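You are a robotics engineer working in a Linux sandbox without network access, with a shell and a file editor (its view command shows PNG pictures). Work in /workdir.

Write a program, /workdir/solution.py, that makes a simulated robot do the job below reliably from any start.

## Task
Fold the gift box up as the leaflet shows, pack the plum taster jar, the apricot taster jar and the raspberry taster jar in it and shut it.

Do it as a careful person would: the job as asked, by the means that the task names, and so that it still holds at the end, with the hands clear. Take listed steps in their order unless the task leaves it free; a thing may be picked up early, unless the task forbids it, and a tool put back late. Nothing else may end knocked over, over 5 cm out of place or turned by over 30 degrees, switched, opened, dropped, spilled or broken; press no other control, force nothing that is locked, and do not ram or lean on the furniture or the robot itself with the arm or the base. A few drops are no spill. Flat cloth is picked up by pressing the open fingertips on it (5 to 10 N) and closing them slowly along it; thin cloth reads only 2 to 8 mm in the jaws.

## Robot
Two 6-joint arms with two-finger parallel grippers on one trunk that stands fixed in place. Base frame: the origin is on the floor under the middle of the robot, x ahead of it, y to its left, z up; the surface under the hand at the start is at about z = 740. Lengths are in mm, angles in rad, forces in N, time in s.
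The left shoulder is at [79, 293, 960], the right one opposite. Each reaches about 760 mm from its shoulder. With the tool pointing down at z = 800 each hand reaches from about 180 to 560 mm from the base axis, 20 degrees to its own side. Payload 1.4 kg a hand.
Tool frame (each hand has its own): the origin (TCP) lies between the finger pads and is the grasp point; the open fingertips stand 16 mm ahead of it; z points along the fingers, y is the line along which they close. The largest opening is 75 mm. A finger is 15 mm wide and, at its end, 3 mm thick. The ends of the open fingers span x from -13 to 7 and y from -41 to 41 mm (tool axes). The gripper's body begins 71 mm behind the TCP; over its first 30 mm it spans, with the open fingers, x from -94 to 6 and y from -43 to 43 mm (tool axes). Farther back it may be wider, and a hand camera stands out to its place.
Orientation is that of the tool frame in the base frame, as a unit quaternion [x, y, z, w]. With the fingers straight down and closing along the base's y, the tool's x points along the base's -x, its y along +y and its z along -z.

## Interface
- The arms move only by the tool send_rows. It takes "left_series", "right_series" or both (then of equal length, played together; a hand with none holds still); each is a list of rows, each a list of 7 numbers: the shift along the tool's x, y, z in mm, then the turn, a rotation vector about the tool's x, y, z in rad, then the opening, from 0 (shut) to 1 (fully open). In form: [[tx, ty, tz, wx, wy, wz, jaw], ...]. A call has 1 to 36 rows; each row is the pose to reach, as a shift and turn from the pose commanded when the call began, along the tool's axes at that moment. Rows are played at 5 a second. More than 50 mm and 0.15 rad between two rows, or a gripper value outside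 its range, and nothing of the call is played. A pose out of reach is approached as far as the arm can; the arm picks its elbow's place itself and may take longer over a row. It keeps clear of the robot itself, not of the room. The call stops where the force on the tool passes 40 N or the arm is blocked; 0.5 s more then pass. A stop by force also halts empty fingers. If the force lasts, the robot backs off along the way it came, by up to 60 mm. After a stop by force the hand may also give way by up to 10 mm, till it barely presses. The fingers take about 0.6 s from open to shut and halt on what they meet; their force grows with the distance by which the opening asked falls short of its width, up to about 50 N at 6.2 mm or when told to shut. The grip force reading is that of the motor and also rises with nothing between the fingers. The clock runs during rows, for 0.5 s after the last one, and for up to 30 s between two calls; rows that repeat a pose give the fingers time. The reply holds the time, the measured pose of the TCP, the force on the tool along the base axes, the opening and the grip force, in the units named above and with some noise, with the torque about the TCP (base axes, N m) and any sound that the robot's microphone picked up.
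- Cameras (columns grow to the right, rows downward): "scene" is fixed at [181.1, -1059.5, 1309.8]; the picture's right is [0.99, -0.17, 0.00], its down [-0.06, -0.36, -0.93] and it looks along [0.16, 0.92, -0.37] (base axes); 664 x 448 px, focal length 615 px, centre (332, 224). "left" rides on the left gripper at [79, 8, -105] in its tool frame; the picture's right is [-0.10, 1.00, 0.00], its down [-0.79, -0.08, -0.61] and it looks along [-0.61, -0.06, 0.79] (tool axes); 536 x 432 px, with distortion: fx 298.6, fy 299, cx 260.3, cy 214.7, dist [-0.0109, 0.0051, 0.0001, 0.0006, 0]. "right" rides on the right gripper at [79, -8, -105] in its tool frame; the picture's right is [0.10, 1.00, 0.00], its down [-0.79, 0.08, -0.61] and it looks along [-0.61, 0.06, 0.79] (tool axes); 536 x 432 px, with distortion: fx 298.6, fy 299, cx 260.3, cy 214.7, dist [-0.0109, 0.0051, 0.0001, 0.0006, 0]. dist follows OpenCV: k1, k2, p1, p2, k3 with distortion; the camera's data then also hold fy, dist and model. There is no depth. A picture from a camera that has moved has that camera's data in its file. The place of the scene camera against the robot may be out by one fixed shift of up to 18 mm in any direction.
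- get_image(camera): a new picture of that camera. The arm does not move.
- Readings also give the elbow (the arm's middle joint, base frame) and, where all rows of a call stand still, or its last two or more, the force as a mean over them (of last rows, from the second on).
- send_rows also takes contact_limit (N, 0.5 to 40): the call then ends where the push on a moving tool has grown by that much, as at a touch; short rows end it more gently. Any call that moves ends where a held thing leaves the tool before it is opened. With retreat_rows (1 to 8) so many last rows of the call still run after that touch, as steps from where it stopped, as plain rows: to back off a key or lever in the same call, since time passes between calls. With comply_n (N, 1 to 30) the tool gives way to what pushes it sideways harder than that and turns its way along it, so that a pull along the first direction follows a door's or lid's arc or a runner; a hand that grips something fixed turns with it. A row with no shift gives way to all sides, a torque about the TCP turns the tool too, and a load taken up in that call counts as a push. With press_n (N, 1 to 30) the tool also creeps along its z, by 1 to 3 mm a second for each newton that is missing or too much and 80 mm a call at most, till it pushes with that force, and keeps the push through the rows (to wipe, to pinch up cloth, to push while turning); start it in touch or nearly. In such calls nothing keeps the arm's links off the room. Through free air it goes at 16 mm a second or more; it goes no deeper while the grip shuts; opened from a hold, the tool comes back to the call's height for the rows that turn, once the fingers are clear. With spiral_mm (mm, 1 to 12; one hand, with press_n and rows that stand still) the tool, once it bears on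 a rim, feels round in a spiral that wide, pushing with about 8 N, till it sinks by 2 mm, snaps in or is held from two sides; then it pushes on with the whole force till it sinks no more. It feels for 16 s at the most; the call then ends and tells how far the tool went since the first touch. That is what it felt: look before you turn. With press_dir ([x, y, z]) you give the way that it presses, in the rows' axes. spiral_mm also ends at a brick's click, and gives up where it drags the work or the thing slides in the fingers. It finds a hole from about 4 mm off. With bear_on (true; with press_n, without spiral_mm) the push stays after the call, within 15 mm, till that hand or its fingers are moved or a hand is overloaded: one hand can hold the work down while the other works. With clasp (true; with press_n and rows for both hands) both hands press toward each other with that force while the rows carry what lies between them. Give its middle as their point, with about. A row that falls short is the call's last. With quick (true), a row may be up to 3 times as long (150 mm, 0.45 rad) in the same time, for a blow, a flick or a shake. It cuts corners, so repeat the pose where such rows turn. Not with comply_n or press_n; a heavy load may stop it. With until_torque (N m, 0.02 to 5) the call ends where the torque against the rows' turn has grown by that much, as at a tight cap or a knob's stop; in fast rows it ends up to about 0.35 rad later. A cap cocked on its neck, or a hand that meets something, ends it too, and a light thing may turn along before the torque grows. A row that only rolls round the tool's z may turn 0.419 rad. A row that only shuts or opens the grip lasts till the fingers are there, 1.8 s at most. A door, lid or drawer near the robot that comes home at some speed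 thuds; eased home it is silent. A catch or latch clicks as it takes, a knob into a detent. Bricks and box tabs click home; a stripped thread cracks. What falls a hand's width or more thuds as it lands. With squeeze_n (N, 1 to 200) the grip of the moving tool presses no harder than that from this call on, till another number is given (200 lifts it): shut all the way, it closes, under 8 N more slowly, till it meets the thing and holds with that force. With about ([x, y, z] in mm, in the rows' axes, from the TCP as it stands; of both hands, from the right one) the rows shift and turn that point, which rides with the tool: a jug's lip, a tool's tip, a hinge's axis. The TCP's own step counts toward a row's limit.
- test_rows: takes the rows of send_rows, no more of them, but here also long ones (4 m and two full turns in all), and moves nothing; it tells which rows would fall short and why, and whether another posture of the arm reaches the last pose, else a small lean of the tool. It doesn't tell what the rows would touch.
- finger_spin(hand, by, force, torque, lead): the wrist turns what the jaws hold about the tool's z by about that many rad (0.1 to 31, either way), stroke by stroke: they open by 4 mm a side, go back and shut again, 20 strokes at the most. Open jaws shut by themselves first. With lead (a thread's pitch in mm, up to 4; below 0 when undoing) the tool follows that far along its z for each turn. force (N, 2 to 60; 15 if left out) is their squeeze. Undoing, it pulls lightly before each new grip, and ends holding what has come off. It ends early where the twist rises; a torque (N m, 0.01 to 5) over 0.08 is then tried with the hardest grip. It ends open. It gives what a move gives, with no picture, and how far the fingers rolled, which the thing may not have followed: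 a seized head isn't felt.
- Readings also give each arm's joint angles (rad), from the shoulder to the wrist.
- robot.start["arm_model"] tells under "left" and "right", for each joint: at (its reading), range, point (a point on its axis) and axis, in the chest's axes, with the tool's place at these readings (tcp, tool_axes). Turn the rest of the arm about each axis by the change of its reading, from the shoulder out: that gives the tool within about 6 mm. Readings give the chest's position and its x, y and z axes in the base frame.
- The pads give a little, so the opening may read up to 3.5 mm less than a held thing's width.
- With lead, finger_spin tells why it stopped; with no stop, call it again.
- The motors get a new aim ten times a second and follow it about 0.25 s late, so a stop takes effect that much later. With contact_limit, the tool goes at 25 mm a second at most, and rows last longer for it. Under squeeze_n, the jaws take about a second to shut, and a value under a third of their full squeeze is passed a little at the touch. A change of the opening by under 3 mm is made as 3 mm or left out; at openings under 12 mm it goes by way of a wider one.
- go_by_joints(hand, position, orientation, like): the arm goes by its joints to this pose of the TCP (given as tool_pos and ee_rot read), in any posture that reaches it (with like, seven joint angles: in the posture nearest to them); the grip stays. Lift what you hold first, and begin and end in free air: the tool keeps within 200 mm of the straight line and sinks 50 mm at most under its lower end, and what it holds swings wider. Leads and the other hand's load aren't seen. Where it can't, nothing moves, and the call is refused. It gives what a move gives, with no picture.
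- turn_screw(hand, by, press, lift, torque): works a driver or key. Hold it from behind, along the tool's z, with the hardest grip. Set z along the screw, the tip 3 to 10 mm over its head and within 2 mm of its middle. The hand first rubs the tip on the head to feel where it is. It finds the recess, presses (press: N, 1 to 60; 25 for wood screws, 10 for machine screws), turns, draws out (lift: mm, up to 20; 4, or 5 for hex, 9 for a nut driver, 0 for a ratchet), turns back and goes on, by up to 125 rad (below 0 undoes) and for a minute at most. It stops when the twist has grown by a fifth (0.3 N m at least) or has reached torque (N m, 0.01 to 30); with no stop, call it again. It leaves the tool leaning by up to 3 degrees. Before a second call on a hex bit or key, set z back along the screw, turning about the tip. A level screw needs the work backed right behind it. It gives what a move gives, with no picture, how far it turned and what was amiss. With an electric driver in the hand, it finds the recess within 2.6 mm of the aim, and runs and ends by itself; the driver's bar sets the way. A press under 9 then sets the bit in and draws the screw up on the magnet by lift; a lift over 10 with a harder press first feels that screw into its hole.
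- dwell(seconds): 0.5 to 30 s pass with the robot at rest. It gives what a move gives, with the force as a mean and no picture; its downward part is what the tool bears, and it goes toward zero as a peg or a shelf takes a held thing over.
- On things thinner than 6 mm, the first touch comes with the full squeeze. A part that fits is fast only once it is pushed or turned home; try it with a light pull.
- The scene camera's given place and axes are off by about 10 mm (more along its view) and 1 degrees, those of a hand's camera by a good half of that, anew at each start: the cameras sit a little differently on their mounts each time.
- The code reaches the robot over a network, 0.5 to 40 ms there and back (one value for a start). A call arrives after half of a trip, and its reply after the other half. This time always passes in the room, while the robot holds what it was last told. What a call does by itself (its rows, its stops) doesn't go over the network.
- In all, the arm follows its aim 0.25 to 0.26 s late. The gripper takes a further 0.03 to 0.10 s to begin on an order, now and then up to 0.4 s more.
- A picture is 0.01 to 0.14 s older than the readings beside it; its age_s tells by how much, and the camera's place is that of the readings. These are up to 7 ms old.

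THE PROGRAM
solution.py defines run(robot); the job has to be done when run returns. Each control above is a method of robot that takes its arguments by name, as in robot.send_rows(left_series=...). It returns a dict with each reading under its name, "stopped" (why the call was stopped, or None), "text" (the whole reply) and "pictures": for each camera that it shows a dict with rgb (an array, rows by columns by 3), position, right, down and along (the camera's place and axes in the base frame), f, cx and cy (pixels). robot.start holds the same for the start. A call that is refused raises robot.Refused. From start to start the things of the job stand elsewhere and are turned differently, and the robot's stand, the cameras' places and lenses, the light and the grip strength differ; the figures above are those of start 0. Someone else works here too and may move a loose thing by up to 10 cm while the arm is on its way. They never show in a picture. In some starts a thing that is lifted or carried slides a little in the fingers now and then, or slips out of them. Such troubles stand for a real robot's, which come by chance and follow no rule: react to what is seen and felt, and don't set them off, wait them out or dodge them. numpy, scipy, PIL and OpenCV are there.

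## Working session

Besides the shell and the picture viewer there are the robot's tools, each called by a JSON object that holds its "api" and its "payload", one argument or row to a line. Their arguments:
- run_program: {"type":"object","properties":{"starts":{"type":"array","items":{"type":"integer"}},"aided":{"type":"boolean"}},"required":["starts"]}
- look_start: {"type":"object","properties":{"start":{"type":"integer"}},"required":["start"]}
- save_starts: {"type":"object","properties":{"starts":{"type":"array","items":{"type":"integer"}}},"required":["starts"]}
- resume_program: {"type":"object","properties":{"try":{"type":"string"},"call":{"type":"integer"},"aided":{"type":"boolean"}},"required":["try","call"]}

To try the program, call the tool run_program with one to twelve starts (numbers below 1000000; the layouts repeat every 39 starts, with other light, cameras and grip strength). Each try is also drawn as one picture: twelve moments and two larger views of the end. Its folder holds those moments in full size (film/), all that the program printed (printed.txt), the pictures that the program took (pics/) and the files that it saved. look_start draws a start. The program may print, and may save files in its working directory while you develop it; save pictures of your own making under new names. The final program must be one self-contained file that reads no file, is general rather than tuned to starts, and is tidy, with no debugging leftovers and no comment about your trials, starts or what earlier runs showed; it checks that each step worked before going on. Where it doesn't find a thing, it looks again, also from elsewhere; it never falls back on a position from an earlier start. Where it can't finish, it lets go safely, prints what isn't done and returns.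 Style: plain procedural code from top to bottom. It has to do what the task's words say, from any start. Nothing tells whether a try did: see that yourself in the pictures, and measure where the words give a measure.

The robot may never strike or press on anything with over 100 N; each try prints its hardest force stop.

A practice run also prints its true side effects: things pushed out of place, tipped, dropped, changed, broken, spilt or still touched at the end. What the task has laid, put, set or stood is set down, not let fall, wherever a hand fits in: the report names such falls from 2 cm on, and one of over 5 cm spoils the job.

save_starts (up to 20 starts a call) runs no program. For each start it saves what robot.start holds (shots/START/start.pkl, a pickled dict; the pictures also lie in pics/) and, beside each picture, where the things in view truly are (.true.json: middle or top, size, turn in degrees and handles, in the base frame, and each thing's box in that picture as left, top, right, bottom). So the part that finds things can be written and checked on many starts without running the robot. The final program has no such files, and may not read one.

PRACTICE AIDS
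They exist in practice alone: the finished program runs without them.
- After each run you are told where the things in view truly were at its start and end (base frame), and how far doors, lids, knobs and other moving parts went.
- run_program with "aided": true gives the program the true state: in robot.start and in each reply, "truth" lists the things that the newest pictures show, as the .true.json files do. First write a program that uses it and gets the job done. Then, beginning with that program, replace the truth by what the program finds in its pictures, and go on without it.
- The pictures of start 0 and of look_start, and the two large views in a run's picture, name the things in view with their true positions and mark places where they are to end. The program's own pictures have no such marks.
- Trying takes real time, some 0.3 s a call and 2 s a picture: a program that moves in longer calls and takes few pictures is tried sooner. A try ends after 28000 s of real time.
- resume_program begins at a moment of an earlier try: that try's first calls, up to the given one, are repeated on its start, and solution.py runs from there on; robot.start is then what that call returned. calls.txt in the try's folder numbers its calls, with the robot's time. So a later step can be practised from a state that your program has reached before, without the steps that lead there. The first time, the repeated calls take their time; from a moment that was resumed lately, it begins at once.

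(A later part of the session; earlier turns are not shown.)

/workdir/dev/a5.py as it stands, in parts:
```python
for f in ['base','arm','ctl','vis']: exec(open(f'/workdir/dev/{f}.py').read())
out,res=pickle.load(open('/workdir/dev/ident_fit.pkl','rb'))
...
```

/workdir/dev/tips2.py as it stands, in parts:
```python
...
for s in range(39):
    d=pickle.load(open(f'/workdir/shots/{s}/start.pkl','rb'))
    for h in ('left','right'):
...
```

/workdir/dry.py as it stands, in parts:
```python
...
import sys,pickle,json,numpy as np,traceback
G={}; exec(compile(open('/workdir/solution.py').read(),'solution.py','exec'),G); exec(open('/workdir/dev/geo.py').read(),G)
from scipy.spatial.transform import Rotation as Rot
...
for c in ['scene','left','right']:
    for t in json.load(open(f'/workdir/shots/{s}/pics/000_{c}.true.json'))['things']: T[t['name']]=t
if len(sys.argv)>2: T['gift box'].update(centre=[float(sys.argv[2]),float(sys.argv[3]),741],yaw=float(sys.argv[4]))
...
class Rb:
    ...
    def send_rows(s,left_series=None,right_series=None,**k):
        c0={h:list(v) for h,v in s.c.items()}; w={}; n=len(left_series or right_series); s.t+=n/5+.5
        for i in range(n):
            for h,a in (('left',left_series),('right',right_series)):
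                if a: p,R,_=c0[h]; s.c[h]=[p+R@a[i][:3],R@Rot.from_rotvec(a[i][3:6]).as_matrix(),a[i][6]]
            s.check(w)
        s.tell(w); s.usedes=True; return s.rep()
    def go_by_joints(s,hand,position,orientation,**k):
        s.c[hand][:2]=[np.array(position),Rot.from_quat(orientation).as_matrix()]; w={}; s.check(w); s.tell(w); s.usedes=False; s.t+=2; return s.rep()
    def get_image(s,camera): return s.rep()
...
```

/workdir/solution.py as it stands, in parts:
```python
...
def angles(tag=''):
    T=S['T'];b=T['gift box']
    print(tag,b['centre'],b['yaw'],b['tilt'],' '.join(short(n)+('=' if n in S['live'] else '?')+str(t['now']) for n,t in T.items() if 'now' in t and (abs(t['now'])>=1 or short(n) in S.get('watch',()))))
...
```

```bash
cd /workdir; mkdir -p src; cat > src/a_geom.py <<'EOF'
import cv2
import numpy as np
from scipy.spatial.transform import Rotation

HANDS = ('left', 'right')
SIDE = {'left': 1, 'right': -1}
OTHER = {'left': 'right', 'right': 'left'}
TABLE = 740.0
S = {}


# ---------------------------------------------------------------- geometry

def V(*a):
    return np.array(a, float)


def unit(v):
    return v / np.maximum(np.linalg.norm(v, axis=-1, keepdims=True), 1e-9)


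def norm(v):
    return float(np.linalg.norm(v))


def sincos(degrees):
    return np.sin(np.radians(degrees)), np.cos(np.radians(degrees))


def wrap(degrees):
    return (degrees + 180) % 360 - 180


def rx(degrees):
    s, c = sincos(degrees)
    return V((1, 0, 0), (0, c, -s), (0, s, c))


def ry(degrees):
    s, c = sincos(degrees)
    return V((c, 0, s), (0, 1, 0), (-s, 0, c))


def rz(degrees):
    s, c = sincos(degrees)
    return V((c, -s, 0), (s, c, 0), (0, 0, 1))


def turn(vector):
    return cv2.Rodrigues(np.array(vector, float))[0]


def turn_vector(R):
    return Rotation.from_matrix(R).as_rotvec()


ZERO, UP = V(0, 0, 0), V(0, 0, 1)
DOWN = np.diag([-1., 1, -1])


def tool(yaw=0, lean_x=0, lean_y=0):
    """Fingers down, closing along y, turned by yaw; then leaned so that they point toward +x and +y."""
    return rx(lean_y) @ ry(-lean_x) @ rz(yaw) @ DOWN


# ---------------------------------------------------------------- the arms

Q_MIN = V(-2.5, -1.53, 0.55, -1.535, -1.535, -2.059)
Q_MAX = V(2.5, 2.05, 3.054, 1.535, 1.535, 2.059)
STIFFNESS = V(72, 72, 72, 9.6, 9.7, 10)
FRICTION_LAG = V(4, 10, 8, 4, 5, 5) / 1000


def shoulder(hand):
    return V(60, 300 * SIDE[hand], 960)


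def chain(hand, q):
    """Tool position and axes, and the joints' places and axes."""
    a = np.degrees(q)
    R1 = rz(a[0])
    R2 = R1 @ ry(a[1])
    R3 = R2 @ ry(a[2] - 90)
    R4 = R3 @ ry(a[3] - 90)
    R5 = R4 @ rx(a[4])
    R6 = R5 @ rz(a[5])
    places = np.cumsum([shoulder(hand), R1 @ [20, 0, 0], R2 @ [0, 0, 264], R3 @ [245, 0, 60],
                        R4 @ [0, 0, -74], ZERO], axis=0)
    axes = V(R1[:, 2], R1[:, 1], R1[:, 1], R1[:, 1], R4[:, 0], R5[:, 2])
    return places[-1] + R6 @ [-44, 0, -166.3], R6 @ DOWN, places, axes


def jacobian(hand, q, point):
    places, axes = chain(hand, q)[2:]
    return np.cross(axes, point - places).T


def joints_for(hand, p, R):
    """Joint angles for a tool pose; a pose too far away gives the stretched arm."""
    w = p + R @ [-44, 0, -166.3] - shoulder(hand)
    q1 = np.arctan2(w[1], w[0])
    M = rz(-np.degrees(q1)) @ R @ DOWN
    pitch = np.arctan2(M[0, 2], M[2, 2])
    u, v = np.hypot(w[0], w[1]) - 20 + 74 * np.sin(pitch), w[2] + 74 * np.cos(pitch)
    fore = np.hypot(245, 60)
    bend = np.arccos(np.clip((u * u + v * v - 264 ** 2 - fore ** 2) / (2 * 264 * fore), -1, 1))
    q2 = np.arctan2(u, v) - np.arctan2(fore * np.sin(bend), 264 + fore * np.cos(bend))
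    q3 = bend + np.arctan2(60, 245)
    return V(q1, q2, q3, pitch + np.pi - q2 - q3, -np.arcsin(np.clip(M[1, 2], -1, 1)), np.arctan2(M[1, 0], M[1, 1]))


def read_pose(hand):
    reply = S['reply']
    return V(*reply[hand + '_tool_pos']), Rotation.from_quat(reply[hand + '_ee_rot']).as_matrix()


def opening(hand):
    return S['reply'][hand + '_opening']


# ---------------------------------------------------------------- the blank

def mirrored(half):
    return half + [(-x, y) for x, y in half[::-1]]


def make_panels():
    """name: (parent, a point of its crease, the way it extends from there, outline on the flat blank)."""
    notch = [(10.2 * np.cos(a), -108.7 + 10.2 * np.sin(a)) for a in np.radians([75, 45, 20, 0])]
    tuck = [(83.8, 213.7), (83.2, 243), (81.3, 250), (76.5, 257.5), (70, 262), (62, 264)]
    ear = [(94.9, 57.5), (141.5, 57.5), (145.3, 61.3), (145.3, 91.3), (121, 105.5), (94.9, 107.5)]
    wing = [(87.1, 112), (95, 113.3), (102, 116.5), (110, 122.3), (117, 129.5), (126, 142), (133.5, 155.5),
            (133.5, 191.8), (87.1, 208)]
    panels = {'base': (None, (0, 0), (0, 0), mirrored([(98.3, -54), (98.3, 54)])),
              'front': ('base', (0, -54), (0, -1), mirrored(notch + [(94.9, -108.7), (94.9, -54)])),
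              'back': ('base', (0, 54), (0, 1), mirrored([(94.9, 54), (94.9, 109)])),
              'lid': ('back', (0, 109), (0, 1), mirrored([(87.1, 109), (87.1, 213.7)])),
              'tuck': ('lid', (0, 213.7), (0, 1), mirrored(tuck))}
    for s, side in ((-1, 'left '), (1, 'right ')):
        for name, parent, crease, outline in [
                ('front ear', 'front', 94.9, [(x, -y) for x, y in ear[::-1]]),
                ('back ear', 'back', 94.9, ear),
                ('wing', 'lid', 87.1, wing),
                ('outer', 'base', 98.3, [(98.3, -55.3), (153.3, -55.3), (153.3, 55.3), (98.3, 55.3)]),
                ('top', side + 'outer', 153.3, [(153.3, -52), (160.1, -52), (160.1, 52), (153.3, 52)]),
                ('inner', side + 'top', 160.1, [(160.1, -52), (213.2, -48.8), (213.2, 48.8), (160.1, 52)])]:
            panels[side + name] = (parent, (s * crease, 0), (s, 0), [(s * x, y) for x, y in outline[::s]])
    return panels


def along(points, step):
    """Evenly spaced points on a polyline, with their tangents."""
    P, T = [], []
    for a, b in zip(points, points[1:]):
        n = max(1, round(norm(b - a) / step))
        P += [a + (b - a) * (i + .5) / n for i in range(n)]
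        T += [unit(b - a)] * n
    return np.array(P), np.array(T)


PANELS = make_panels()
CREASES = list(PANELS)[1:]
OUTLINES = {name: V(*[(x, y, 0) for x, y in panel[3] + panel[3][:1]]) for name, panel in PANELS.items()}
RIMS = {name: along(outline, 5) for name, outline in OUTLINES.items()}


def folded(angles):
    """Turn and shift of every panel, from the flat blank to the box with these crease angles."""
    frames = {'base': (np.eye(3), ZERO)}
    for name, angle in zip(CREASES, np.radians(angles)):
        parent, (x, y), (dx, dy), _ = PANELS[name]
        R, t = frames[parent]
        M, pivot = turn((dy * angle, -dx * angle, 0)), V(x, y, 1.5)
        frames[name] = (R @ M, t + R @ (pivot - M @ pivot))
    return frames


# ---------------------------------------------------------------- what is believed
# One Gaussian belief holds the box's pose (x, y, yaw), its crease angles, the error of the scene camera's
# pose and, for each arm, its joint offsets, the error of its mount, of its camera's aim and the joints' play.

BOX = np.arange(3)
FOLD = {name: 3 + i for i, name in enumerate(CREASES)}
FOLDS = np.arange(3, 19)
ERRORS = {'scene': np.arange(19, 25), 'left': np.arange(25, 46), 'right': np.arange(46, 67)}
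PLAY = V(5, 2, 2, 2, 3, 2) / 1000


def first_belief():
    root = np.zeros((67, 67))
    root[BOX, BOX] = 20, 20, 4
    root[FOLDS, FOLDS] = .3
    root[ERRORS['scene'], ERRORS['scene']] = [12] * 3 + [.015] * 3
    for hand in HANDS:
        e, home = ERRORS[hand], V(330, 200 * SIDE[hand], 900)
        root[e, e] = np.r_[.012, .015, .015, .045, .045, .045, [6] * 3, [.008] * 3, [.012] * 3, PLAY]
        root[np.ix_(e[6:9], e[:6])] = -jacobian(hand, joints_for(hand, home, DOWN), home) @ root[np.ix_(e[:6], e[:6])]
    S['x'], S['cov'] = np.zeros(67), root @ root.T


def loosen(index, spread, value=None):
    """Widens the belief about these values; with a value it forgets the old ones."""
    if value is not None:
        S['x'][index] = value
        S['cov'][index, :] = 0
        S['cov'][:, index] = 0
    S['cov'][index, index] += np.square(spread)


def true_pose(hand, q, x):
    e = x[ERRORS[hand]]
    p, R = chain(hand, q + e[:6] + e[15:])[:2]
    M = turn(e[9:12])
    return shoulder(hand) + e[6:9] + M @ (p - shoulder(hand)), M @ R


def joints_to_read(hand, p, R):
    e = S['x'][ERRORS[hand]]
    M = turn(e[9:12]).T
    return joints_for(hand, shoulder(hand) + M @ (p - shoulder(hand) - e[6:9]), M @ R) - e[:6] - e[15:]


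def hand_pose(hand):
    return true_pose(hand, joints_for(hand, *read_pose(hand)), S['x'])


def fold(name):
    return S['x'][FOLD[name]]


def box_axes():
    return rz(S['x'][2])


def on_box(x, y, z):
    return V(S['x'][0], S['x'][1], TABLE) + box_axes() @ V(x, y, z)


def in_box(point):
    return (point - on_box(0, 0, 0)) @ box_axes()
EOF
cat > src/b_move.py <<'EOF'


# ---------------------------------------------------------------- moving
# A waypoint puts the tool's point t at P with the axes R and the jaws' gap, and pushes there with the force F.
# What it leaves out stays as it is. v is the longest step per row and n the least number of rows.

TIP = V(-2, 0, 16)


def to(P=None, R=None, gap=None, F=None, t=None, v=20, n=1):
    return dict(P=P, R=R, gap=gap, F=F, t=t, v=v, n=n)


def at(hand):
    p, R = hand_pose(hand)
    return p + R @ S['aim'][hand]['t']


def take_up_readings(hand):
    """Makes the hand's present pose its aim, as the robot does after a stop."""
    p, R = hand_pose(hand)
    S['sent'][hand] = read_pose(hand)
    S['lag'][hand] = np.zeros(6)
    S['aim'][hand].update(P=p + R @ S['aim'][hand]['t'], R=R, F=ZERO)


def steps(start, waypoints):
    a, out = dict(start), []
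    for w in waypoints:
        if w['t'] is not None:
            a.update(P=a['P'] + a['R'] @ (w['t'] - a['t']), t=w['t'])
        b = {key: a[key] if w[key] is None else w[key] for key in a}
        spin = turn_vector(a['R'].T @ b['R'])
        n = int(np.ceil(max(w['n'], norm(b['P'] - a['P']) / w['v'], norm(spin) / .12, norm(b['F'] - a['F']) / 4) - 1e-6))
        for u in np.arange(1, n + 1) / n:
            out.append({key: a[key] + (b[key] - a[key]) * u for key in ('P', 'gap', 'F', 't')})
            out[-1]['R'] = a['R'] @ turn(spin * u)
        a = b
    return out


def step_joints(hand, step):
    return joints_to_read(hand, step['P'] - step['R'] @ step['t'], step['R'])


def slack(hand, P, R, t=TIP):
    """How far the joints stay from their limits in this pose (rad)."""
    q = step_joints(hand, dict(P=P, R=R, t=t))
    return min((q - Q_MIN).min(), (Q_MAX - q).min())


def commands(hand, waypoints):
    """The poses to command so that the soft, sticky joints follow the waypoints and press as asked."""
    before, (p0, R0), out = step_joints(hand, S['aim'][hand]), S['sent'][hand], []
    for step in steps(S['aim'][hand], waypoints):
        q = step_joints(hand, step)
        S['lag'][hand] = np.clip(S['lag'][hand] + 3 * (q - before), -FRICTION_LAG, FRICTION_LAG)
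        give = jacobian(hand, q, step['P']).T @ step['F'] / 1000 / STIFFNESS
        p, R = chain(hand, np.clip(q + S['lag'][hand] + give, Q_MIN, Q_MAX))[:2]
        spin = turn_vector(R0.T @ R)
        n = int(max(norm(p - p0) / 48, norm(spin) / .145)) + 1
        out += [(p0 + (p - p0) * u, R0 @ turn(spin * u), step['gap']) for u in np.arange(1, n + 1) / n]
        before, p0, R0, S['aim'][hand] = q, p, R, step
    return out


def move(plans, **options):
    """Plays {hand: waypoints}; tells whether the move ran to its end."""
    paths = {hand: commands(hand, waypoints) for hand, waypoints in plans.items()}
    count = max(len(path) for path in paths.values())
    for first in range(0, count, 36):
        series = {}
        for hand, path in paths.items():
            rows = [path[min(i, len(path) - 1)] for i in range(first, min(first + 36, count))]
            p0, R0 = S['sent'][hand]
            series[hand + '_series'] = [[*map(float, (p - p0) @ R0), *map(float, turn_vector(R0.T @ R)), float(gap / 75)]
                                        for p, R, gap in rows]
            S['sent'][hand] = rows[-1][:2]
        S['reply'] = S['robot'].send_rows(**series, **options)
        if S['reply']['stopped'] or any('out of reach' in key for key in S['reply']):
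            for hand in HANDS:
                take_up_readings(hand)
            return False
    return True


def go(hand, *waypoints, **options):
    return move({hand: waypoints}, **options)


def swing(hand, P, R):
    """Goes by the joints through free air, which also sets the commanded pose exactly."""
    aim = dict(S['aim'][hand], P=P, R=R, F=ZERO, t=TIP)
    p, R = chain(hand, step_joints(hand, aim))[:2]
    S['reply'] = S['robot'].go_by_joints(hand=hand, position=p.tolist(), orientation=Rotation.from_matrix(R).as_quat().tolist())
    S['aim'][hand], S['sent'][hand], S['lag'][hand] = aim, (p, R), np.zeros(6)


def rest(hand, gap=None):
    return to(V(270, 320 * SIDE[hand], 930), DOWN, gap, ZERO, TIP, v=45)


def wake(robot):
    S.update(robot=robot, reply=robot.start, sent={}, lag={}, mount={},
             aim={hand: dict(gap=75., t=TIP) for hand in HANDS})
    first_belief()
    for hand in HANDS:
        take_up_readings(hand)
        S['mount'][hand] = fit_mount(robot.start['pictures'][hand], *read_pose(hand), opening(hand))
EOF
cat > src/c_see.py <<'EOF'


# ---------------------------------------------------------------- seeing

def lens(picture):
    return dict(C=V(*picture['position']), R=V(picture['right'], picture['down'], picture['along']).T,
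                f=V(picture['f'], picture.get('fy', picture['f'])), c=V(picture['cx'], picture['cy']),
                d=V(*picture.get('dist', np.zeros(5))))


def project(cam, P):
    q = (P - cam['C']) @ cam['R']
    x, y = q[..., 0] / np.maximum(q[..., 2], 5), q[..., 1] / np.maximum(q[..., 2], 5)
    k1, k2, p1, p2, k3 = cam['d']
    r = np.minimum(x * x + y * y, 3)
    g = 1 + r * (k1 + r * (k2 + r * k3))
    u = np.stack([x * g + 2 * p1 * x * y + p2 * (r + 2 * x * x), y * g + p1 * (r + 2 * y * y) + 2 * p2 * x * y], -1)
    return np.clip(u * cam['f'] + cam['c'], -4000, 4000)


def sample(image, u, outside=0):
    w = u.reshape(-1, u.shape[-2], 2).astype(np.float32)
    out = cv2.remap(image, w[..., 0], w[..., 1], cv2.INTER_LINEAR, borderMode=cv2.BORDER_CONSTANT, borderValue=outside)
    return out.reshape(u.shape[:-1] + image.shape[2:])


def normals(cam, P, T):
    u = project(cam, P)
    t = unit(project(cam, P + T) - u)
    return u, np.stack([t[:, 1], -t[:, 0]], 1)


def find_steps(level, inside, outside, u, n, reach):
    """Along each normal, the offset at which a run of `inside` pixels turns into one of `outside` pixels."""
    s = np.arange(-reach - 4, reach + 4.1, .5)
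    L, A, B = (sample(image, u[:, None] + n[:, None] * s[:, None]) for image in (level, inside, outside))
    k, rows = np.arange(8, len(s) - 8), np.arange(len(u))
    fits = (A[:, k - 4] + A[:, k - 6] + A[:, k - 8]) * (B[:, k + 4] + B[:, k + 6] + B[:, k + 8]) > 4.5
    score = fits * np.maximum(L[:, k - 2] - L[:, k + 2], 0) * (1 - .4 * np.abs(s[k]) / reach)
    near = k[score.argmax(1)][:, None] + np.arange(-4, 5)
    w = np.maximum(L[rows[:, None], near - 1] - L[rows[:, None], near + 1], 0) ** 2 + 1e-9
    return (w * s[near]).sum(1) / w.sum(1), score.max(1) > 0


def solve(residual, x, prior, cov, free, scale):
    """A robust Gauss-Newton step on the free values of x; gives x, its covariance and the residuals."""
    r0, J = residual(x), np.zeros((len(x), 1))
    J = np.zeros((len(r0), len(x)))
    for i in free:
        J[:, i] = (residual(x + 1e-5 * (np.arange(len(x)) == i)) - r0) / 1e-5
    root = np.linalg.cholesky(cov)
    A, r, r0 = J @ root, r0, r0 + J @ (prior - x)
    for _ in range(4):
        w = 1 / (scale ** 2 + r * r)
        inverse = np.linalg.inv(A.T @ (A * w[:, None]) + np.eye(len(x)))
        u = -inverse @ (A.T @ (w * r0))
        r = r0 + A @ u
    return prior + root @ u, root @ inverse @ root.T, r


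def finger_outline(gap):
    g, P, T = gap / 2, [], []
    back = V((2, g + 27.5, -50), (2, g + 19.1, -30), (2, g + 10, -9.5), (2, g + 7.7, 2), (2, g + 5.6, 13))
    end = V((3.3, g + 3.4, 16.6), (3.3, g + 1, 16.6))
    pad = V((1, g, 13.6), (-6.2, g, 12.7), (-16.7, g, .9), (-21.4, g, -5.3), (-31.7, g, -20.5))
    for line, step in ((back, 3), (end, .4), (pad, 2.5)):
        p, t = along(line, step)
        P += [p, p * [1, -1, 1]]
        T += [-t, t * [1, -1, 1]]
    return np.vstack(P), np.vstack(T)


def fit_mount(picture, p, R, gap):
    """A hand camera's place in the tool frame, from the outline of the open fingers."""
    cam = lens(picture)
    cam.update(C=(cam['C'] - p) @ R, R=R.T @ cam['R'])

    def moved(v):
        return dict(cam, C=cam['C'] + v[:3], R=turn(v[3:]) @ cam['R'])

    light = cv2.GaussianBlur(picture['rgb'].max(2).astype(np.float32), (0, 0), .8)
    P, T = finger_outline(gap)
    n = normals(cam, P, T)[1][::3]
    shifts = np.stack(np.meshgrid(*[np.arange(-21, 22, 1.5)] * 3), -1).reshape(-1, 1, 3)
    u = project(cam, P[::3] - shifts)
    contrast = sample(np.log(light + 5), u + 4 * n, 0) - sample(np.log(light + 5), u - 4 * n, 9)
    v = np.r_[shifts[np.clip(contrast, -.3, .6).mean(1).argmax(), 0], 0, 0, 0]
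    u, n = normals(moved(v), P, T)
    limit = np.sqrt(np.median(sample(light, u[None] + 5 * n)) * np.median(sample(light, u[None] - 5 * n)))
    dark = (light < limit).astype(np.float32)
    for reach in (6, 3, 2):
        u, n = normals(moved(v), P, T)
        s, good = find_steps(-light, dark, 1 - dark, u, n, reach)
        seen = u + n * s[:, None]
        v = solve(lambda w: ((project(moved(w), P) - seen) * n).sum(1)[good], v, np.zeros(6),
                  np.diag([900] * 3 + [4e-5] * 3), range(6), reach / 2)[0]
    return moved(v)


def colours(rgb):
    """Which pixels are card and which table, judged against the table's green in this picture."""
    image = cv2.GaussianBlur(rgb.astype(np.float32), (0, 0), 1.) + 3
    a, b = np.log(image[..., 0] / image[..., 1]), np.log(image[..., 2] / image[..., 1])
    lit = image[..., 1] > 28
    green, brown = lit & (a - .35 * b < .045) & (a + b < -.15), lit & (a - .35 * b > .25)
    if green.mean() > .03:
        a0, b0 = np.median(a[green]), np.median(b[green])
    elif brown.any():
        a0, b0 = np.median(a[brown]) - .36, np.median(b[brown]) + .19
    else:
        a0, b0 = -.12, -.24
    a, b = a - a0, b - b0
    table = lit & (a < .12) & (a > -.15) & (np.abs(b) < .14) & (a + b < .17)
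    card = lit & (a > .24) & (a < .62) & (b < -.08) & (b > -.5)
    return dict(level=image[..., 0] - image[..., 1] * np.exp(a0 + .18), card=card.astype(np.float32),
                table=table.astype(np.float32), a=a, b=b, light=image[..., 1])


def snap(camera):
    """A new picture, with its colours and what is needed to place its camera."""
    S['reply'] = S['robot'].get_image(camera=camera)
    return view_of(camera, S['reply']['pictures'][camera])


def view_of(camera, picture):
    view = dict(colours(picture['rgb']), camera=camera, rgb=picture['rgb'], lens=lens(picture))
    if camera in HANDS:
        view.update(q=joints_for(camera, *read_pose(camera)), lens=S['mount'][camera])
    return view


def camera_of(view, x):
    """The view's camera in the base frame, as the values x have it."""
    cam, e = view['lens'], x[ERRORS[view['camera']]]
    if view['camera'] == 'scene':
        return dict(cam, C=cam['C'] + e[:3], R=turn(e[3:]) @ cam['R'])
    p, R = true_pose(view['camera'], view['q'], x)
    M = R @ turn(e[12:15])
    return dict(cam, C=p + R @ TIP + M @ (cam['C'] - TIP), R=M @ cam['R'])


def camera_on_box(view, x):
    cam, axes = camera_of(view, x), rz(x[2])
    return dict(cam, C=(cam['C'] - V(x[0], x[1], TABLE)) @ axes, R=axes.T @ cam['R'])


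def card_mask(cam, frames, shape):
    """Where the box covers a picture of twice the size."""
    mask = np.zeros((shape[0] * 2, shape[1] * 2), np.uint8)
    for name, (R, t) in frames.items():
        a, b = (np.round(project(cam, (OUTLINES[name] + z * UP) @ R.T + t) * 8 + 2).astype(np.int32) for z in (0, 3))
        for polygon in [a, b] + [np.array([a[i], a[i + 1], b[i + 1], b[i]]) for i in range(len(a) - 1)]:
            cv2.fillPoly(mask, [polygon], 1, shift=2)
    return mask


def silhouette(cam, angles, shape):
    """The rims' points on the box's silhouette: place on the blank, pixel, outward normal and panel."""
    frames = folded(angles)
    mask, out = card_mask(cam, frames, shape), []
    for i, (name, (R, t)) in enumerate(frames.items()):
        P, T = RIMS[name]
        u, n = normals(cam, P @ R.T + t, T @ R.T)
        n *= np.sign(((project(cam, (P + np.cross(T, UP)) @ R.T + t) - u) * n).sum(1))[:, None]
        top = project(cam, (P + 3 * UP) @ R.T + t)
        upper = ((top - u) * n).sum(1) > 0
        P, u = P + np.outer(upper, 3 * UP), np.where(upper[:, None], top, u)
        covered = sample(mask, np.array([u + 2 * n, u + 4 * n]) * 2 + .5, 1).any(0)
        ahead = (P @ R.T + t - cam['C']) @ cam['R'][:, 2] > 25
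        out.append(np.c_[P, u, n, np.full(len(P), i)][ahead & ~covered])
    out = np.vstack(out)
    return out[:, :3], out[:, 3:5], out[:, 5:7], out[:, 7].astype(int)


def fit_box(view, x, reaches):
    """Moves the belief, beginning at x, till the box's silhouette lies on the card's edges in the view."""
    free = np.r_[BOX, FOLDS, ERRORS[view['camera']]]
    cov, hits = S['cov'], 0
    for reach in reaches:
        P, u, n, owner = silhouette(camera_on_box(view, x), x[FOLDS], view['card'].shape)
        if len(P) < 10:
            break
        s, good = find_steps(view['level'], view['card'], view['table'], u, n, reach)
        P, seen, n, owner = P[good], (u + n * s[:, None])[good], n[good], owner[good]

        def residual(y):
            R, t = (np.array(part)[owner] for part in zip(*folded(y[FOLDS]).values()))
            return ((project(camera_on_box(view, y), np.einsum('nij,nj->ni', R, P) + t) - seen) * n).sum(1)

        x, cov, r = solve(residual, x, S['x'], S['cov'], free, max(reach / 3, 1.5))
        hits = int((np.abs(r) < 1.5).sum())
    return x, cov, hits


def learn(view, reaches=(24, 12, 6, 3, 2)):
    if view['camera'] in HANDS:
        play = ERRORS[view['camera']][15:]
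        loosen(play, PLAY, 0)
    S['x'], S['cov'], hits = fit_box(view, S['x'], reaches)
    return hits


def look(camera):
    return learn(snap(camera))
EOF
cat > src/dbg.py <<'EOF'


# ---- dev only
import pickle, json
np.set_printoptions(precision=1,suppress=True,linewidth=200)
T={}; LOG=[]
TN={'front':'front wall','back':'back wall','lid':'lid','tuck':'tuck flap'}
for _s in ('left ','right '): TN.update({_s+'front ear':_s+'front ear',_s+'back ear':_s+'back ear',_s+'wing':_s+'lid wing',_s+'outer':_s+'outer wall',_s+'top':_s+'wall top',_s+'inner':_s+'inner wall'})
def truth():
    live=S['reply'].get('truth') or []
    for t in live: T[t['name']]=t
    return [t['name'] for t in live]
def tang(n): truth(); return T.get('gift box '+TN[n],{}).get('now',0)
def tpose(): truth(); b=T['gift box']; return V(*b['centre'][:2],b['yaw'])
def short(n): return ''.join(w[0] for w in n.split()) if ' ' in n else n
def st(tag='',h=None):
    live=truth(); s=f"{S['reply']['time']:.0f} {tag}"
    if h:
        d=S['aim'][h]; p,R=hand_pose(h)
        s+=f" tip{in_box(at(h))} err{(at(h)-d['P'])@box_axes()} rot{np.degrees(turn_vector(R@d['R'].T))@box_axes()} op{opening(h)}"
    if 'gift box' in T:
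        s+=f" box{tpose()} t{T['gift box']['tilt']} de{S['x'][:3]-tpose()} "
        s+=' '.join(f"{short(n)}{'=' if 'gift box '+TN[n] in live else '?'}{tang(n):.0f}"+(f"({fold(n):.0f})" if abs(fold(n)-tang(n))>3 else '') for n in CREASES if abs(tang(n))>=1.5 or abs(fold(n)-tang(n))>3)
    if S['reply'].get('stopped'): s+=' STOP '+S['reply']['stopped'][:60]
    for k in S['reply']:
        if 'out of reach' in k: s+=' SHORT '+k[:5]+str(S['reply'][k])[:80]
        if 'sound' in k or 'heard' in k: s+=f" SOUND {S['reply'][k]}"
    print(s)
def cheat(pose=True,sd=2):
    truth()
    if pose: loosen(BOX,V(2,2,.7),tpose())
    for n in CREASES: loosen(FOLD[n],sd if abs(tang(n))>1 else .3,tang(n))
def overlay(view,x=None):
    x=S['x'] if x is None else x
    im=np.clip(view['rgb'][...,::-1]*1.4,0,255).astype(np.uint8); cam=camera_on_box(view,x)
    for n,(R,t) in folded(x[FOLDS]).items():
        P=(RIMS[n][0]+1.5*UP)@R.T+t
        for u in project(cam,P[(P-cam['C'])@cam['R'][:,2]>20]): cv2.circle(im,tuple(np.round(u*4).astype(int).tolist()),3,(0,0,255),-1,cv2.LINE_AA,2)
    return im
_learn=learn
def learn(view,*a,**k):
    if 'dry' in S: return 99
    truth(); before=(S['x'].copy(),S['cov'].copy()); hits=_learn(view,*a,**k)
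    LOG.append(dict(view={k:view[k] for k in ('camera','rgb','lens','q') if k in view},before=before,after=S['x'].copy(),truth={n:dict(t) for n,t in T.items()},live=truth(),time=S['reply']['time'],gap={h:opening(h) for h in HANDS}))
    cv2.imwrite(f"v{len(LOG):03d}.jpg",overlay(view)); return hits
_move=move
def move(plans,**k):
    ok=_move(plans,**k); truth()
    if not ok: st('   !',list(plans)[0])
    return ok
def save():
    pickle.dump(LOG,open('log.pkl','wb'))
def run(robot):
    try: job(robot)
    finally:
        if 'dry' not in S: save()
EOF
cat > mk2 <<'EOF'
#!/bin/bash
cd /workdir; cat src/a_geom.py src/b_move.py src/c_see.py $(for f in "$@"; do echo src/$f.py; done) > solution.py; python3 -m py_compile solution.py
EOF
chmod +x mk2; cat dev/geo.py; sed -i 's/    r0, J = residual(x), np.zeros((len(x), 1))/    r0 = residual(x)/' src/c_see.py
```

```text
_fi,_js,_X=pickle.load(open('/workdir/dev/spheres.pkl','rb'))
def balls(h,p,R,j):
    q=ik(h,p,R); _,_,pts,_=chain(h,q)
    R3=_rz(q[0])@_ry(q[1]+q[2]-np.pi/2); R4=R3@_ry(q[3]-np.pi/2); R5=R4@_rx(q[4])
    o=np.array([pts[3],pts[4],pts[4],p])[_fi]; A=np.array([R3,R4,R5,R])[_fi]
    c=_X[:,:3].copy(); c[:,1]+=37.5*j*_js; c[:,1]*=np.where(_js==0,SIDE[h],1)
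    return o+np.einsum('sij,sj->si',A,c)
def armgap(l,r):
    a,b=balls('left',*l),balls('right',*r)
    d=np.linalg.norm(a[:,None]-b[None],axis=-1)-_X[:,3][:,None]-_X[:,3][None]
    return d.min(),np.unravel_index(d.argmin(),d.shape)
def bodygap(h,p,R,j):
    c=balls(h,p,R,j); dx=c[:,0]-157; dz=np.maximum(c[:,2]-872,779-c[:,2])
    return (np.where((dx>0)|(dz>0),np.hypot(np.maximum(dx,0),np.maximum(dz,0)),np.maximum(dx,dz))-_X[:,3]).min()
```

```bash
cd /workdir; cat > dry2.py <<'EOF'
"""dry run of solution.py: checks reach and self collision of every row. args: START [x y yaw]"""
import sys,pickle,json,numpy as np,traceback,os
G={}; exec(compile(open('/workdir/solution.py').read(),'solution.py','exec'),G)
H={}
for f in ['base','arm','geo']: exec(open(f'/workdir/dev/{f}.py').read(),H)
from scipy.spatial.transform import Rotation as Rot
s=int(sys.argv[1]); st=pickle.load(open(f'/workdir/shots/{s}/start.pkl','rb')); T={}
for c in ['scene','left','right']:
    for t in json.load(open(f'/workdir/shots/{s}/pics/000_{c}.true.json'))['things']: T[t['name']]=t
if len(sys.argv)>2: T['gift box'].update(centre=[float(sys.argv[2]),float(sys.argv[3]),741],yaw=float(sys.argv[4]))
st['truth']=list(T.values())
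class Rb:
    Refused=Exception
    def __init__(s):
        s.start=st; s.t=0; s.usedes=False; s.c={h:[np.array(st[h+'_tool_pos'],float),Rot.from_quat(st[h+'_ee_rot']).as_matrix(),1] for h in ('left','right')}
    def rep(s):
        r=dict(st); r['stopped']=None; r['time']=s.t
        for h,(p,R,j) in s.c.items():
            d=G['S'].get('aim',{}).get(h)
            if d and s.usedes: p,R=d['P']-d['R']@d['t'],d['R']
            r[h+'_tool_pos']=p; r[h+'_ee_rot']=Rot.from_matrix(R).as_quat(); r[h+'_opening']=75*j
        return r
    def check(s,w):
        for h,(p,R,j) in s.c.items():
            m=H['margin'](h,p,R); 
            if m<w.get(h+' lim',9):
                w[h+' lim']=m
                if m>-1: q=H['ik'](h,p,R); w['_'+h]=np.round(q,2)
            if m==-1: return
            w[h+' body']=min(w.get(h+' body',999),H['bodygap'](h,p,R,j))
        g,k=H['armgap'](s.c['left'],s.c['right'])
        if g<w.get('gap',999): w['gap']=g; w['_pair']=tuple(map(int,k))
    def tell(s,w):
        bad={k:round(float(v),2) for k,v in w.items() if k[0]!='_' and v<(.1 if 'lim' in k else 15)}
        if bad: print('   !!',[(f.name,f.lineno) for f in traceback.extract_stack() if f.filename=='solution.py' and f.name not in('run','move','go')][:3],bad,w.get('_pair') if 'gap' in bad else '',*[w.get('_'+h,'').__repr__() for h in s.c if h+' lim' in bad])
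    def send_rows(s,left_series=None,right_series=None,**k):
        c0={h:list(v) for h,v in s.c.items()}; w={}; n=len(left_series or right_series); s.t+=n/5+.5
        for i in range(n):
            for h,a in (('left',left_series),('right',right_series)):
                if a: p,R,_=c0[h]; s.c[h]=[p+R@a[i][:3],R@Rot.from_rotvec(a[i][3:6]).as_matrix(),a[i][6]]
            s.check(w)
        s.tell(w); s.usedes=True; return s.rep()
    def go_by_joints(s,hand,position,orientation,**k):
        s.c[hand][:2]=[np.array(position),Rot.from_quat(orientation).as_matrix()]; w={}; s.check(w); s.tell(w); s.usedes=False; s.t+=2; return s.rep()
    def get_image(s,camera): return s.rep()
    def dwell(s,seconds): s.t+=seconds; return s.rep()
G['S']['dry']=1; G['st']=lambda *a,**k:None
os.chdir('/tmp'); r=Rb(); G['run'](r); np.set_printoptions(precision=2); print('time',round(r.t))
EOF
cat >> src/dbg.py <<'EOF'
def O(yaw=0,lx=0,ly=0): return box_axes()@tool(yaw,lx,ly)
def BF(x,y,z): return box_axes()@V(x,y,z)
def wake2(robot):
    """start from any moment"""
    S.update(robot=robot,reply=robot.start,sent={},lag={},mount={},aim={h:dict(gap=opening0(robot,h),t=TIP) for h in HANDS}); first_belief()
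    for h in HANDS: take_up_readings(h)
    for h in HANDS: w=rest(h); swing(h,w['P'],w['R'])
    move({h:[to(gap=75,n=4)] for h in HANDS})
    for h in HANDS:
        S['reply']=robot.get_image(camera=h); S['mount'][h]=fit_mount(S['reply']['pictures'][h],*read_pose(h),opening(h))
    S['reply']=robot.get_image(camera='scene'); cheat()
def opening0(robot,h): return min(75.,robot.start[h+'_opening'])
def calibrate():
    c=on_box(0,40,0)
    for h in HANDS:
        s=SIDE[h]
        for d,R in [(V(-20,s*40,170),tool(0,0,0)),(V(20,s*20,110),tool(-s*80,15,-s*25)),(V(-30,s*20,100),tool(s*15,-10,s*20)),(V(30,0,70),tool(-s*30,25,0))]:
            go(h,to(c+d,R,v=45),to()); n=look(h)
        st(f'cal {n}',h); go(h,to(c+V(0,s*60,190),DOWN,v=45),rest(h))
    look('scene')
EOF
cat > src/x1.py <<'EOF'
def pad(gap,side): return TIP+V(0,side*gap/2,0)
def edge_lift(h,x,y0,L,d,top=50,a=7,N=18,f=12):
    """crease at y0, flap extends L toward d*y"""
    g0=min(75,L+a+10); g1=L+a
    A=lambda z=3:on_box(x,y0-d*a,z)
    go(h,to(A(70),O(0,0,-d*3),g0,ZERO,pad(g0,-d),v=45),to(A(25))); look(h); st('hover',h)
    go(h,to(A(10),O(0,0,-d*3.5)),to(A(),v=4),to(F=-N*UP)); st('down',h)
    go(h,to(A(),gap=0,t=pad(g1,-d),n=3),to(n=4),squeeze_n=f); st('shut',h); 
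    for ang in (10,25,top):
        s=S['aim'][h]; go(h,to(A(),O(0,0,d*ang),n=4)); st(f'roll{ang}',h)
    snap('scene')
    go(h,to(gap=75,n=3),to(F=ZERO),to(A(60)),squeeze_n=200); go(h,to(A(120),O(0,0,0),v=40)); st('free',h)
def job(robot):
    wake2(robot); calibrate()
    edge_lift('left',25,-54,54.7,-1)
    go('left',rest('left')); snap('scene'); st('end')
EOF
./mk2 dbg x1; python3 dry2.py 10 388 -59 -5
```

```text
   !! [('job', 643), ('calibrate', 627)] {'left lim': -0.0}  array([-0.8,  1.3,  0.6,  1.5,  0.2,  0.9])
   !! [('job', 643), ('calibrate', 627)] {'left lim': -0.0}  array([-0.8,  1.2,  0.6,  1.5,  0.2,  0.8])
   !! [('job', 643), ('calibrate', 628)] {'left lim': 0.05}  array([-0.6,  0.8,  0.9,  1.5, -0. ,  0.6])
   !! [('job', 643), ('calibrate', 627)] {'right lim': 0.0}  array([ 0.7,  1.1,  0.8,  1.5, -0.2, -0.9])
   !! [('job', 643), ('calibrate', 627)] {'right lim': 0.0}  array([ 0.7,  1.1,  0.8,  1.5, -0.2, -0.9])
   !! [('job', 644), ('edge_lift', 635)] {'left lim': 0.0}  array([-0.8,  1.4,  0.6,  1.5,  0. ,  0.8])
   !! [('job', 644), ('edge_lift', 636)] {'left lim': 0.0}  array([-0.9,  1.6,  0.6,  1.4,  0.1,  0.8])
   !! [('job', 644), ('edge_lift', 637)] {'left lim': -0.0}  array([-0.9,  1.6,  0.6,  1.4,  0.1,  0.8])
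   !! [('job', 644), ('edge_lift', 639)] {'left lim': 0.0}  array([-0.8,  1.6,  0.6,  1.4,  0. ,  0.8])
   !! [('job', 644), ('edge_lift', 639)] {'left lim': 0.0}  array([-0.8,  1.6,  0.6,  1.2, -0.1,  0.7])
   !! [('job', 644), ('edge_lift', 641)] {'left lim': -0.0}  array([-0.8,  1.3,  0.6,  1.5, -0.1,  0.8])
   !! [('job', 645)] {'left lim': 0.0}  array([-0.8,  1.2,  0.6,  1.5,  0. ,  0.7])
time 55
```

```bash
cd /workdir; python3 - <<'EOF'
s=open('src/dbg.py').read()
a=s.index('def calibrate'); s=s[:a]+'''def calibrate():
    c=on_box(0,40,0)
    for h in HANDS:
        s=SIDE[h]
        for d,R in [(V(-20,s*90,170),tool(0,10,0)),(V(20,s*30,110),tool(-s*90,15,-s*25)),(V(-70,s*130,100),tool(s*15,0,s*15)),(V(30,s*20,70),tool(-s*30,30,0))]:
            go(h,to(c+d,R,v=45),to()); n=look(h)
        st(f'cal {n}',h); go(h,to(c+V(0,s*100,190),tool(0,20),v=45),rest(h))
    look('scene')
'''
open('src/dbg.py','w').write(s)
EOF
cat > src/x1.py <<'EOF'
def pad(gap,side): return TIP+V(0,side*gap/2,0)
def edge_lift(h,x,y0,L,d,top=50,a=7,N=18,f=12,lx=15):
    """crease at y0, flap extends L toward d*y"""
    g0=min(75,L+a+10); g1=L+a
    A=lambda z=3:on_box(x,y0-d*a,z)
    go(h,to(A(70),O(0,lx,-d*3),g0,ZERO,pad(g0,-d),v=45),to(A(25))); look(h); st('hover',h)
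    go(h,to(A(10),O(0,lx,-d*3.5)),to(A(),v=4),to(F=-N*UP)); st('down',h)
    go(h,to(A(),gap=0,t=pad(g1,-d),n=3),to(n=4),squeeze_n=f); st('shut',h); 
    for ang in (10,25,top):
        s=S['aim'][h]; go(h,to(A(),O(0,lx,d*ang),n=4)); st(f'roll{ang}',h)
    snap('scene')
    go(h,to(gap=75,n=3),to(F=ZERO),to(A(60)),squeeze_n=200); go(h,to(A(120),O(0,lx+10,0),v=40)); st('free',h)
def job(robot):
    wake2(robot); calibrate()
    edge_lift('left',-70,-54,54.7,-1,lx=20)
    go('left',rest('left')); snap('scene'); st('end')
EOF
./mk2 dbg x1; python3 dry2.py 10 388 -59 -5
```

```text
   !! [('job', 644), ('edge_lift', 635)] {'left body': 8.65, 'gap': 12.48} (5, 14)
   !! [('job', 644), ('edge_lift', 636)] {'left body': -6.78} 
   !! [('job', 644), ('edge_lift', 637)] {'left body': -7.26} 
   !! [('job', 644), ('edge_lift', 639)] {'left body': -12.29} 
   !! [('job', 644), ('edge_lift', 639)] {'left body': -18.95} 
   !! [('job', 644), ('edge_lift', 639)] {'left body': -15.99} 
   !! [('job', 644), ('edge_lift', 641)] {'left body': -11.55} 
time 52
```

```bash
cd /workdir; sed -i "s/edge_lift('left',-70,-54,54.7,-1,lx=20)/edge_lift('left',-25,-54,54.7,-1,lx=18)/" src/x1.py; ./mk2 dbg x1; python3 dry2.py 10 388 -59 -5
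```

```text
   !! [('job', 644), ('edge_lift', 635)] {'left lim': 0.05}  array([-1. ,  1.2,  0.6,  1.2,  0.3,  0.9])
time 52
```

{"api": "resume_program", "payload": {
  "try": "021_start10",
  "call": 33,
  "aided": true
}}

```text
start 10: the program crashed; ended at 74 s after 4 calls; force stops 0; side effects: none; picture: runs/025_start10/film.png
truly, at the start (base frame, mm): gift box middle [369.0, -13.0, 741.0], turned -93.0 degrees; plum taster jar middle [291.0, 211.0, 758.0], turned 40.0 degrees; gift box inside top [373.0, -13.0, 743.0], turned -93.0 degrees; apricot taster jar middle [475.0, 266.0, 758.0], turned 54.0 degrees; raspberry taster jar middle [398.0, -356.0, 758.0], turned 122.0 degrees; gift box right wall top middle [360.0, -169.0, 741.0], turned to 0.0 degrees (shut 90.0, open 0.0); gift box right inner wall middle [358.0, -199.0, 741.0], turned to 0.0 degrees (shut 90.0, open 0.0); gift box left inner wall middle [381.0, 174.0, 741.0], turned to 0.0 degrees (shut 90.0, open 0.0); gift box right outer wall middle [362.0, -138.0, 741.0], turned to -0.0 degrees (shut 90.0, open 0.0); gift box left wall top middle [379.0, 144.0, 741.0], turned to 0.0 degrees (shut 90.0, open 0.0); gift box left outer wall middle [377.0, 113.0, 741.0], turned to -0.0 degrees (shut 90.0, open 0.0); gift box right front ear middle [282.0, -126.0, 741.0], turned to -0.0 degrees (shut 90.0, open 0.0); gift box left front ear middle [297.0, 111.0, 741.0], turned to -0.0 degrees (shut 90.0, open 0.0); gift box right back ear middle [442.0, -136.0, 741.0], turned to 0.0 degrees (shut 90.0, open 0.0); gift box left back ear middle [457.0, 101.0, 741.0], turned to 0.0 degrees (shut 90.0, open 0.0); gift box right lid wing middle [525.0, -129.0, 741.0], turned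 to 0.0 degrees (shut 90.0, open 0.0)
truly, at the end (base frame, mm): gift box middle [388.0, -59.0, 742.0], turned -5.0 degrees; plum taster jar middle [340.0, 496.0, 758.0], turned 40.0 degrees; gift box inside top [388.0, -55.0, 743.0], turned -5.0 degrees; apricot taster jar middle [341.0, 400.0, 758.0], turned 54.0 degrees; raspberry taster jar middle [398.0, -356.0, 758.0], turned 122.0 degrees; gift box left front ear middle [263.0, -129.0, 742.0], turned to 0.1 degrees (shut 90.0, open 0.0); gift box tuck flap middle [406.0, 178.0, 742.0], turned to 0.0 degrees (shut 90.0, open 0.0); gift box left lid wing middle [294.0, 112.0, 742.0], turned to 0.2 degrees (shut 90.0, open 0.0); gift box front wall middle [381.0, -140.0, 742.0], turned to 0.0 degrees (shut 90.0, open 0.0); gift box lid middle [400.0, 102.0, 742.0], turned to 0.0 degrees (shut 90.0, open 0.0); gift box left outer wall middle [262.0, -49.0, 742.0], turned to -0.0 degrees (shut 90.0, open 0.0); gift box left wall top middle [231.0, -46.0, 742.0], turned to 0.0 degrees (shut 90.0, open 0.0); gift box left inner wall middle [201.0, -44.0, 742.0], turned to 0.0 degrees (shut 90.0, open 0.0); gift box right front ear middle [499.0, -148.0, 742.0], turned to 0.1 degrees (shut 90.0, open 0.0); gift box left back ear middle [276.0, 31.0, 742.0], turned to 0.2 degrees (shut 90.0, open 0.0); gift box back wall middle [394.0, 23.0, 741.0], turned to 0.0 degrees (shut 90.0, open 0.0)
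truly, parts that move: gift box right wall top turns from 90 (shut) to 0 (open) degrees: 0 at the start, 0 to 0 on the way, 0 at the end; gift box right inner wall turns from 90 (shut) to 0 (open) degrees: 0 at the start, 0 to 0 on the way, 0 at the end; gift box left inner wall turns from 90 (shut) to 0 (open) degrees: 0 at the start, 0 to 0 on the way, 0 at the end; gift box right outer wall turns from 90 (shut) to 0 (open) degrees: -0 at the start, -0 to -0 on the way, -0 at the end; gift box left wall top turns from 90 (shut) to 0 (open) degrees: 0 at the start, 0 to 0 on the way, 0 at the end; gift box left outer wall turns from 90 (shut) to 0 (open) degrees: -0 at the start, -0 to -0 on the way, -0 at the end; gift box right front ear turns from 90 (shut) to 0 (open) degrees: -0 at the start, -0 to 0.1 on the way, 0.1 at the end; gift box left front ear turns from 90 (shut) to 0 (open) degrees: -0 at the start, -0 to 0.1 on the way, 0.1 at the end
Traceback (most recent call last):
  File "solution.py", line 607, in run
    try: job(robot)
         ~~~^^^^^^^
  File "solution.py", line 643, in job
    wake2(robot); calibrate()
    ~~~~~^^^^^^^
  File "solution.py", line 619, in wake2
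    S['reply']=robot.get_image(camera=h); S['mount'][h]=fit_mount(S['reply']['pictures'][h],*read_pose(h),opening(h))
                                                                                             ~~~~~~~~~^^^
  File "solution.py", line 114, in read_pose
    return V(*reply[hand + '_tool_pos']), Rotation.from_quat(reply[hand + '_ee_rot']).as_matrix()
              ~~~~~^^^^^^^^^^^^^^^^^^^^
KeyError: 'left_tool_pos'
```

```bash
cd /workdir; python3 - <<'EOF'
s=open('src/c_see.py').read()
s=s.replace("""    S['reply'] = S['robot'].get_image(camera=camera)
    return view_of(camera, S['reply']['pictures'][camera])""","""    return view_of(camera, S['robot'].get_image(camera=camera)['pictures'][camera])""")
s=s.replace("""    if camera in HANDS:
        view.update(q=joints_for(camera, *read_pose(camera)), lens=S['mount'][camera])
""","""    if camera in HANDS:
        given, fitted = S['mount'][camera]
        R = view['lens']['R'] @ given['R'].T
        view.update(q=joints_for(camera, view['lens']['C'] - R @ given['C'], R), lens=fitted)
""")
s=s.replace('''"""A hand camera's place in the tool frame, from the outline of the open fingers."""''','''"""A hand camera's place in the tool frame: as given, and as the outline of the open fingers shows it."""''')
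s=s.replace("    return moved(v)\n","    return cam, moved(v)\n")
open('src/c_see.py','w').write(s)
s=open('src/dbg.py').read()
s=s.replace("S['reply']=robot.get_image(camera=h); S['mount'][h]=fit_mount(S['reply']['pictures'][h],","S['mount'][h]=fit_mount(robot.get_image(camera=h)['pictures'][h],")
s=s.replace("S['reply']=robot.get_image(camera='scene'); cheat()","snap('scene'); cheat()")
s=s.replace("""def truth():
    live=S['reply'].get('truth') or []
    for t in live: T[t['name']]=t
    return [t['name'] for t in live]""","""LIVE=[]
def truth(): return LIVE
class Spy:
    def __init__(s,r): s.r=r; s.start=r.start; s.Refused=r.Refused; s.note(r.start)
    def note(s,r):
        if r.get('truth'):
            LIVE[:]=[t['name'] for t in r['truth']]
            for t in r['truth']: T[t['name']]=t
        return r
    def __getattr__(s,k): return lambda **a:s.note(getattr(s.r,k)(**a))""")
s=s.replace("try: job(robot)","try: job(Spy(robot))")
open('src/dbg.py','w').write(s)
EOF
./mk2 dbg x1; python3 dry2.py 10 388 -59 -5
```

```text
   !! [('job', 651), ('edge_lift', 642), ('<lambda>', 572)] {'left lim': 0.05}  array([-1. ,  1.2,  0.6,  1.2,  0.3,  0.9])
time 52
```

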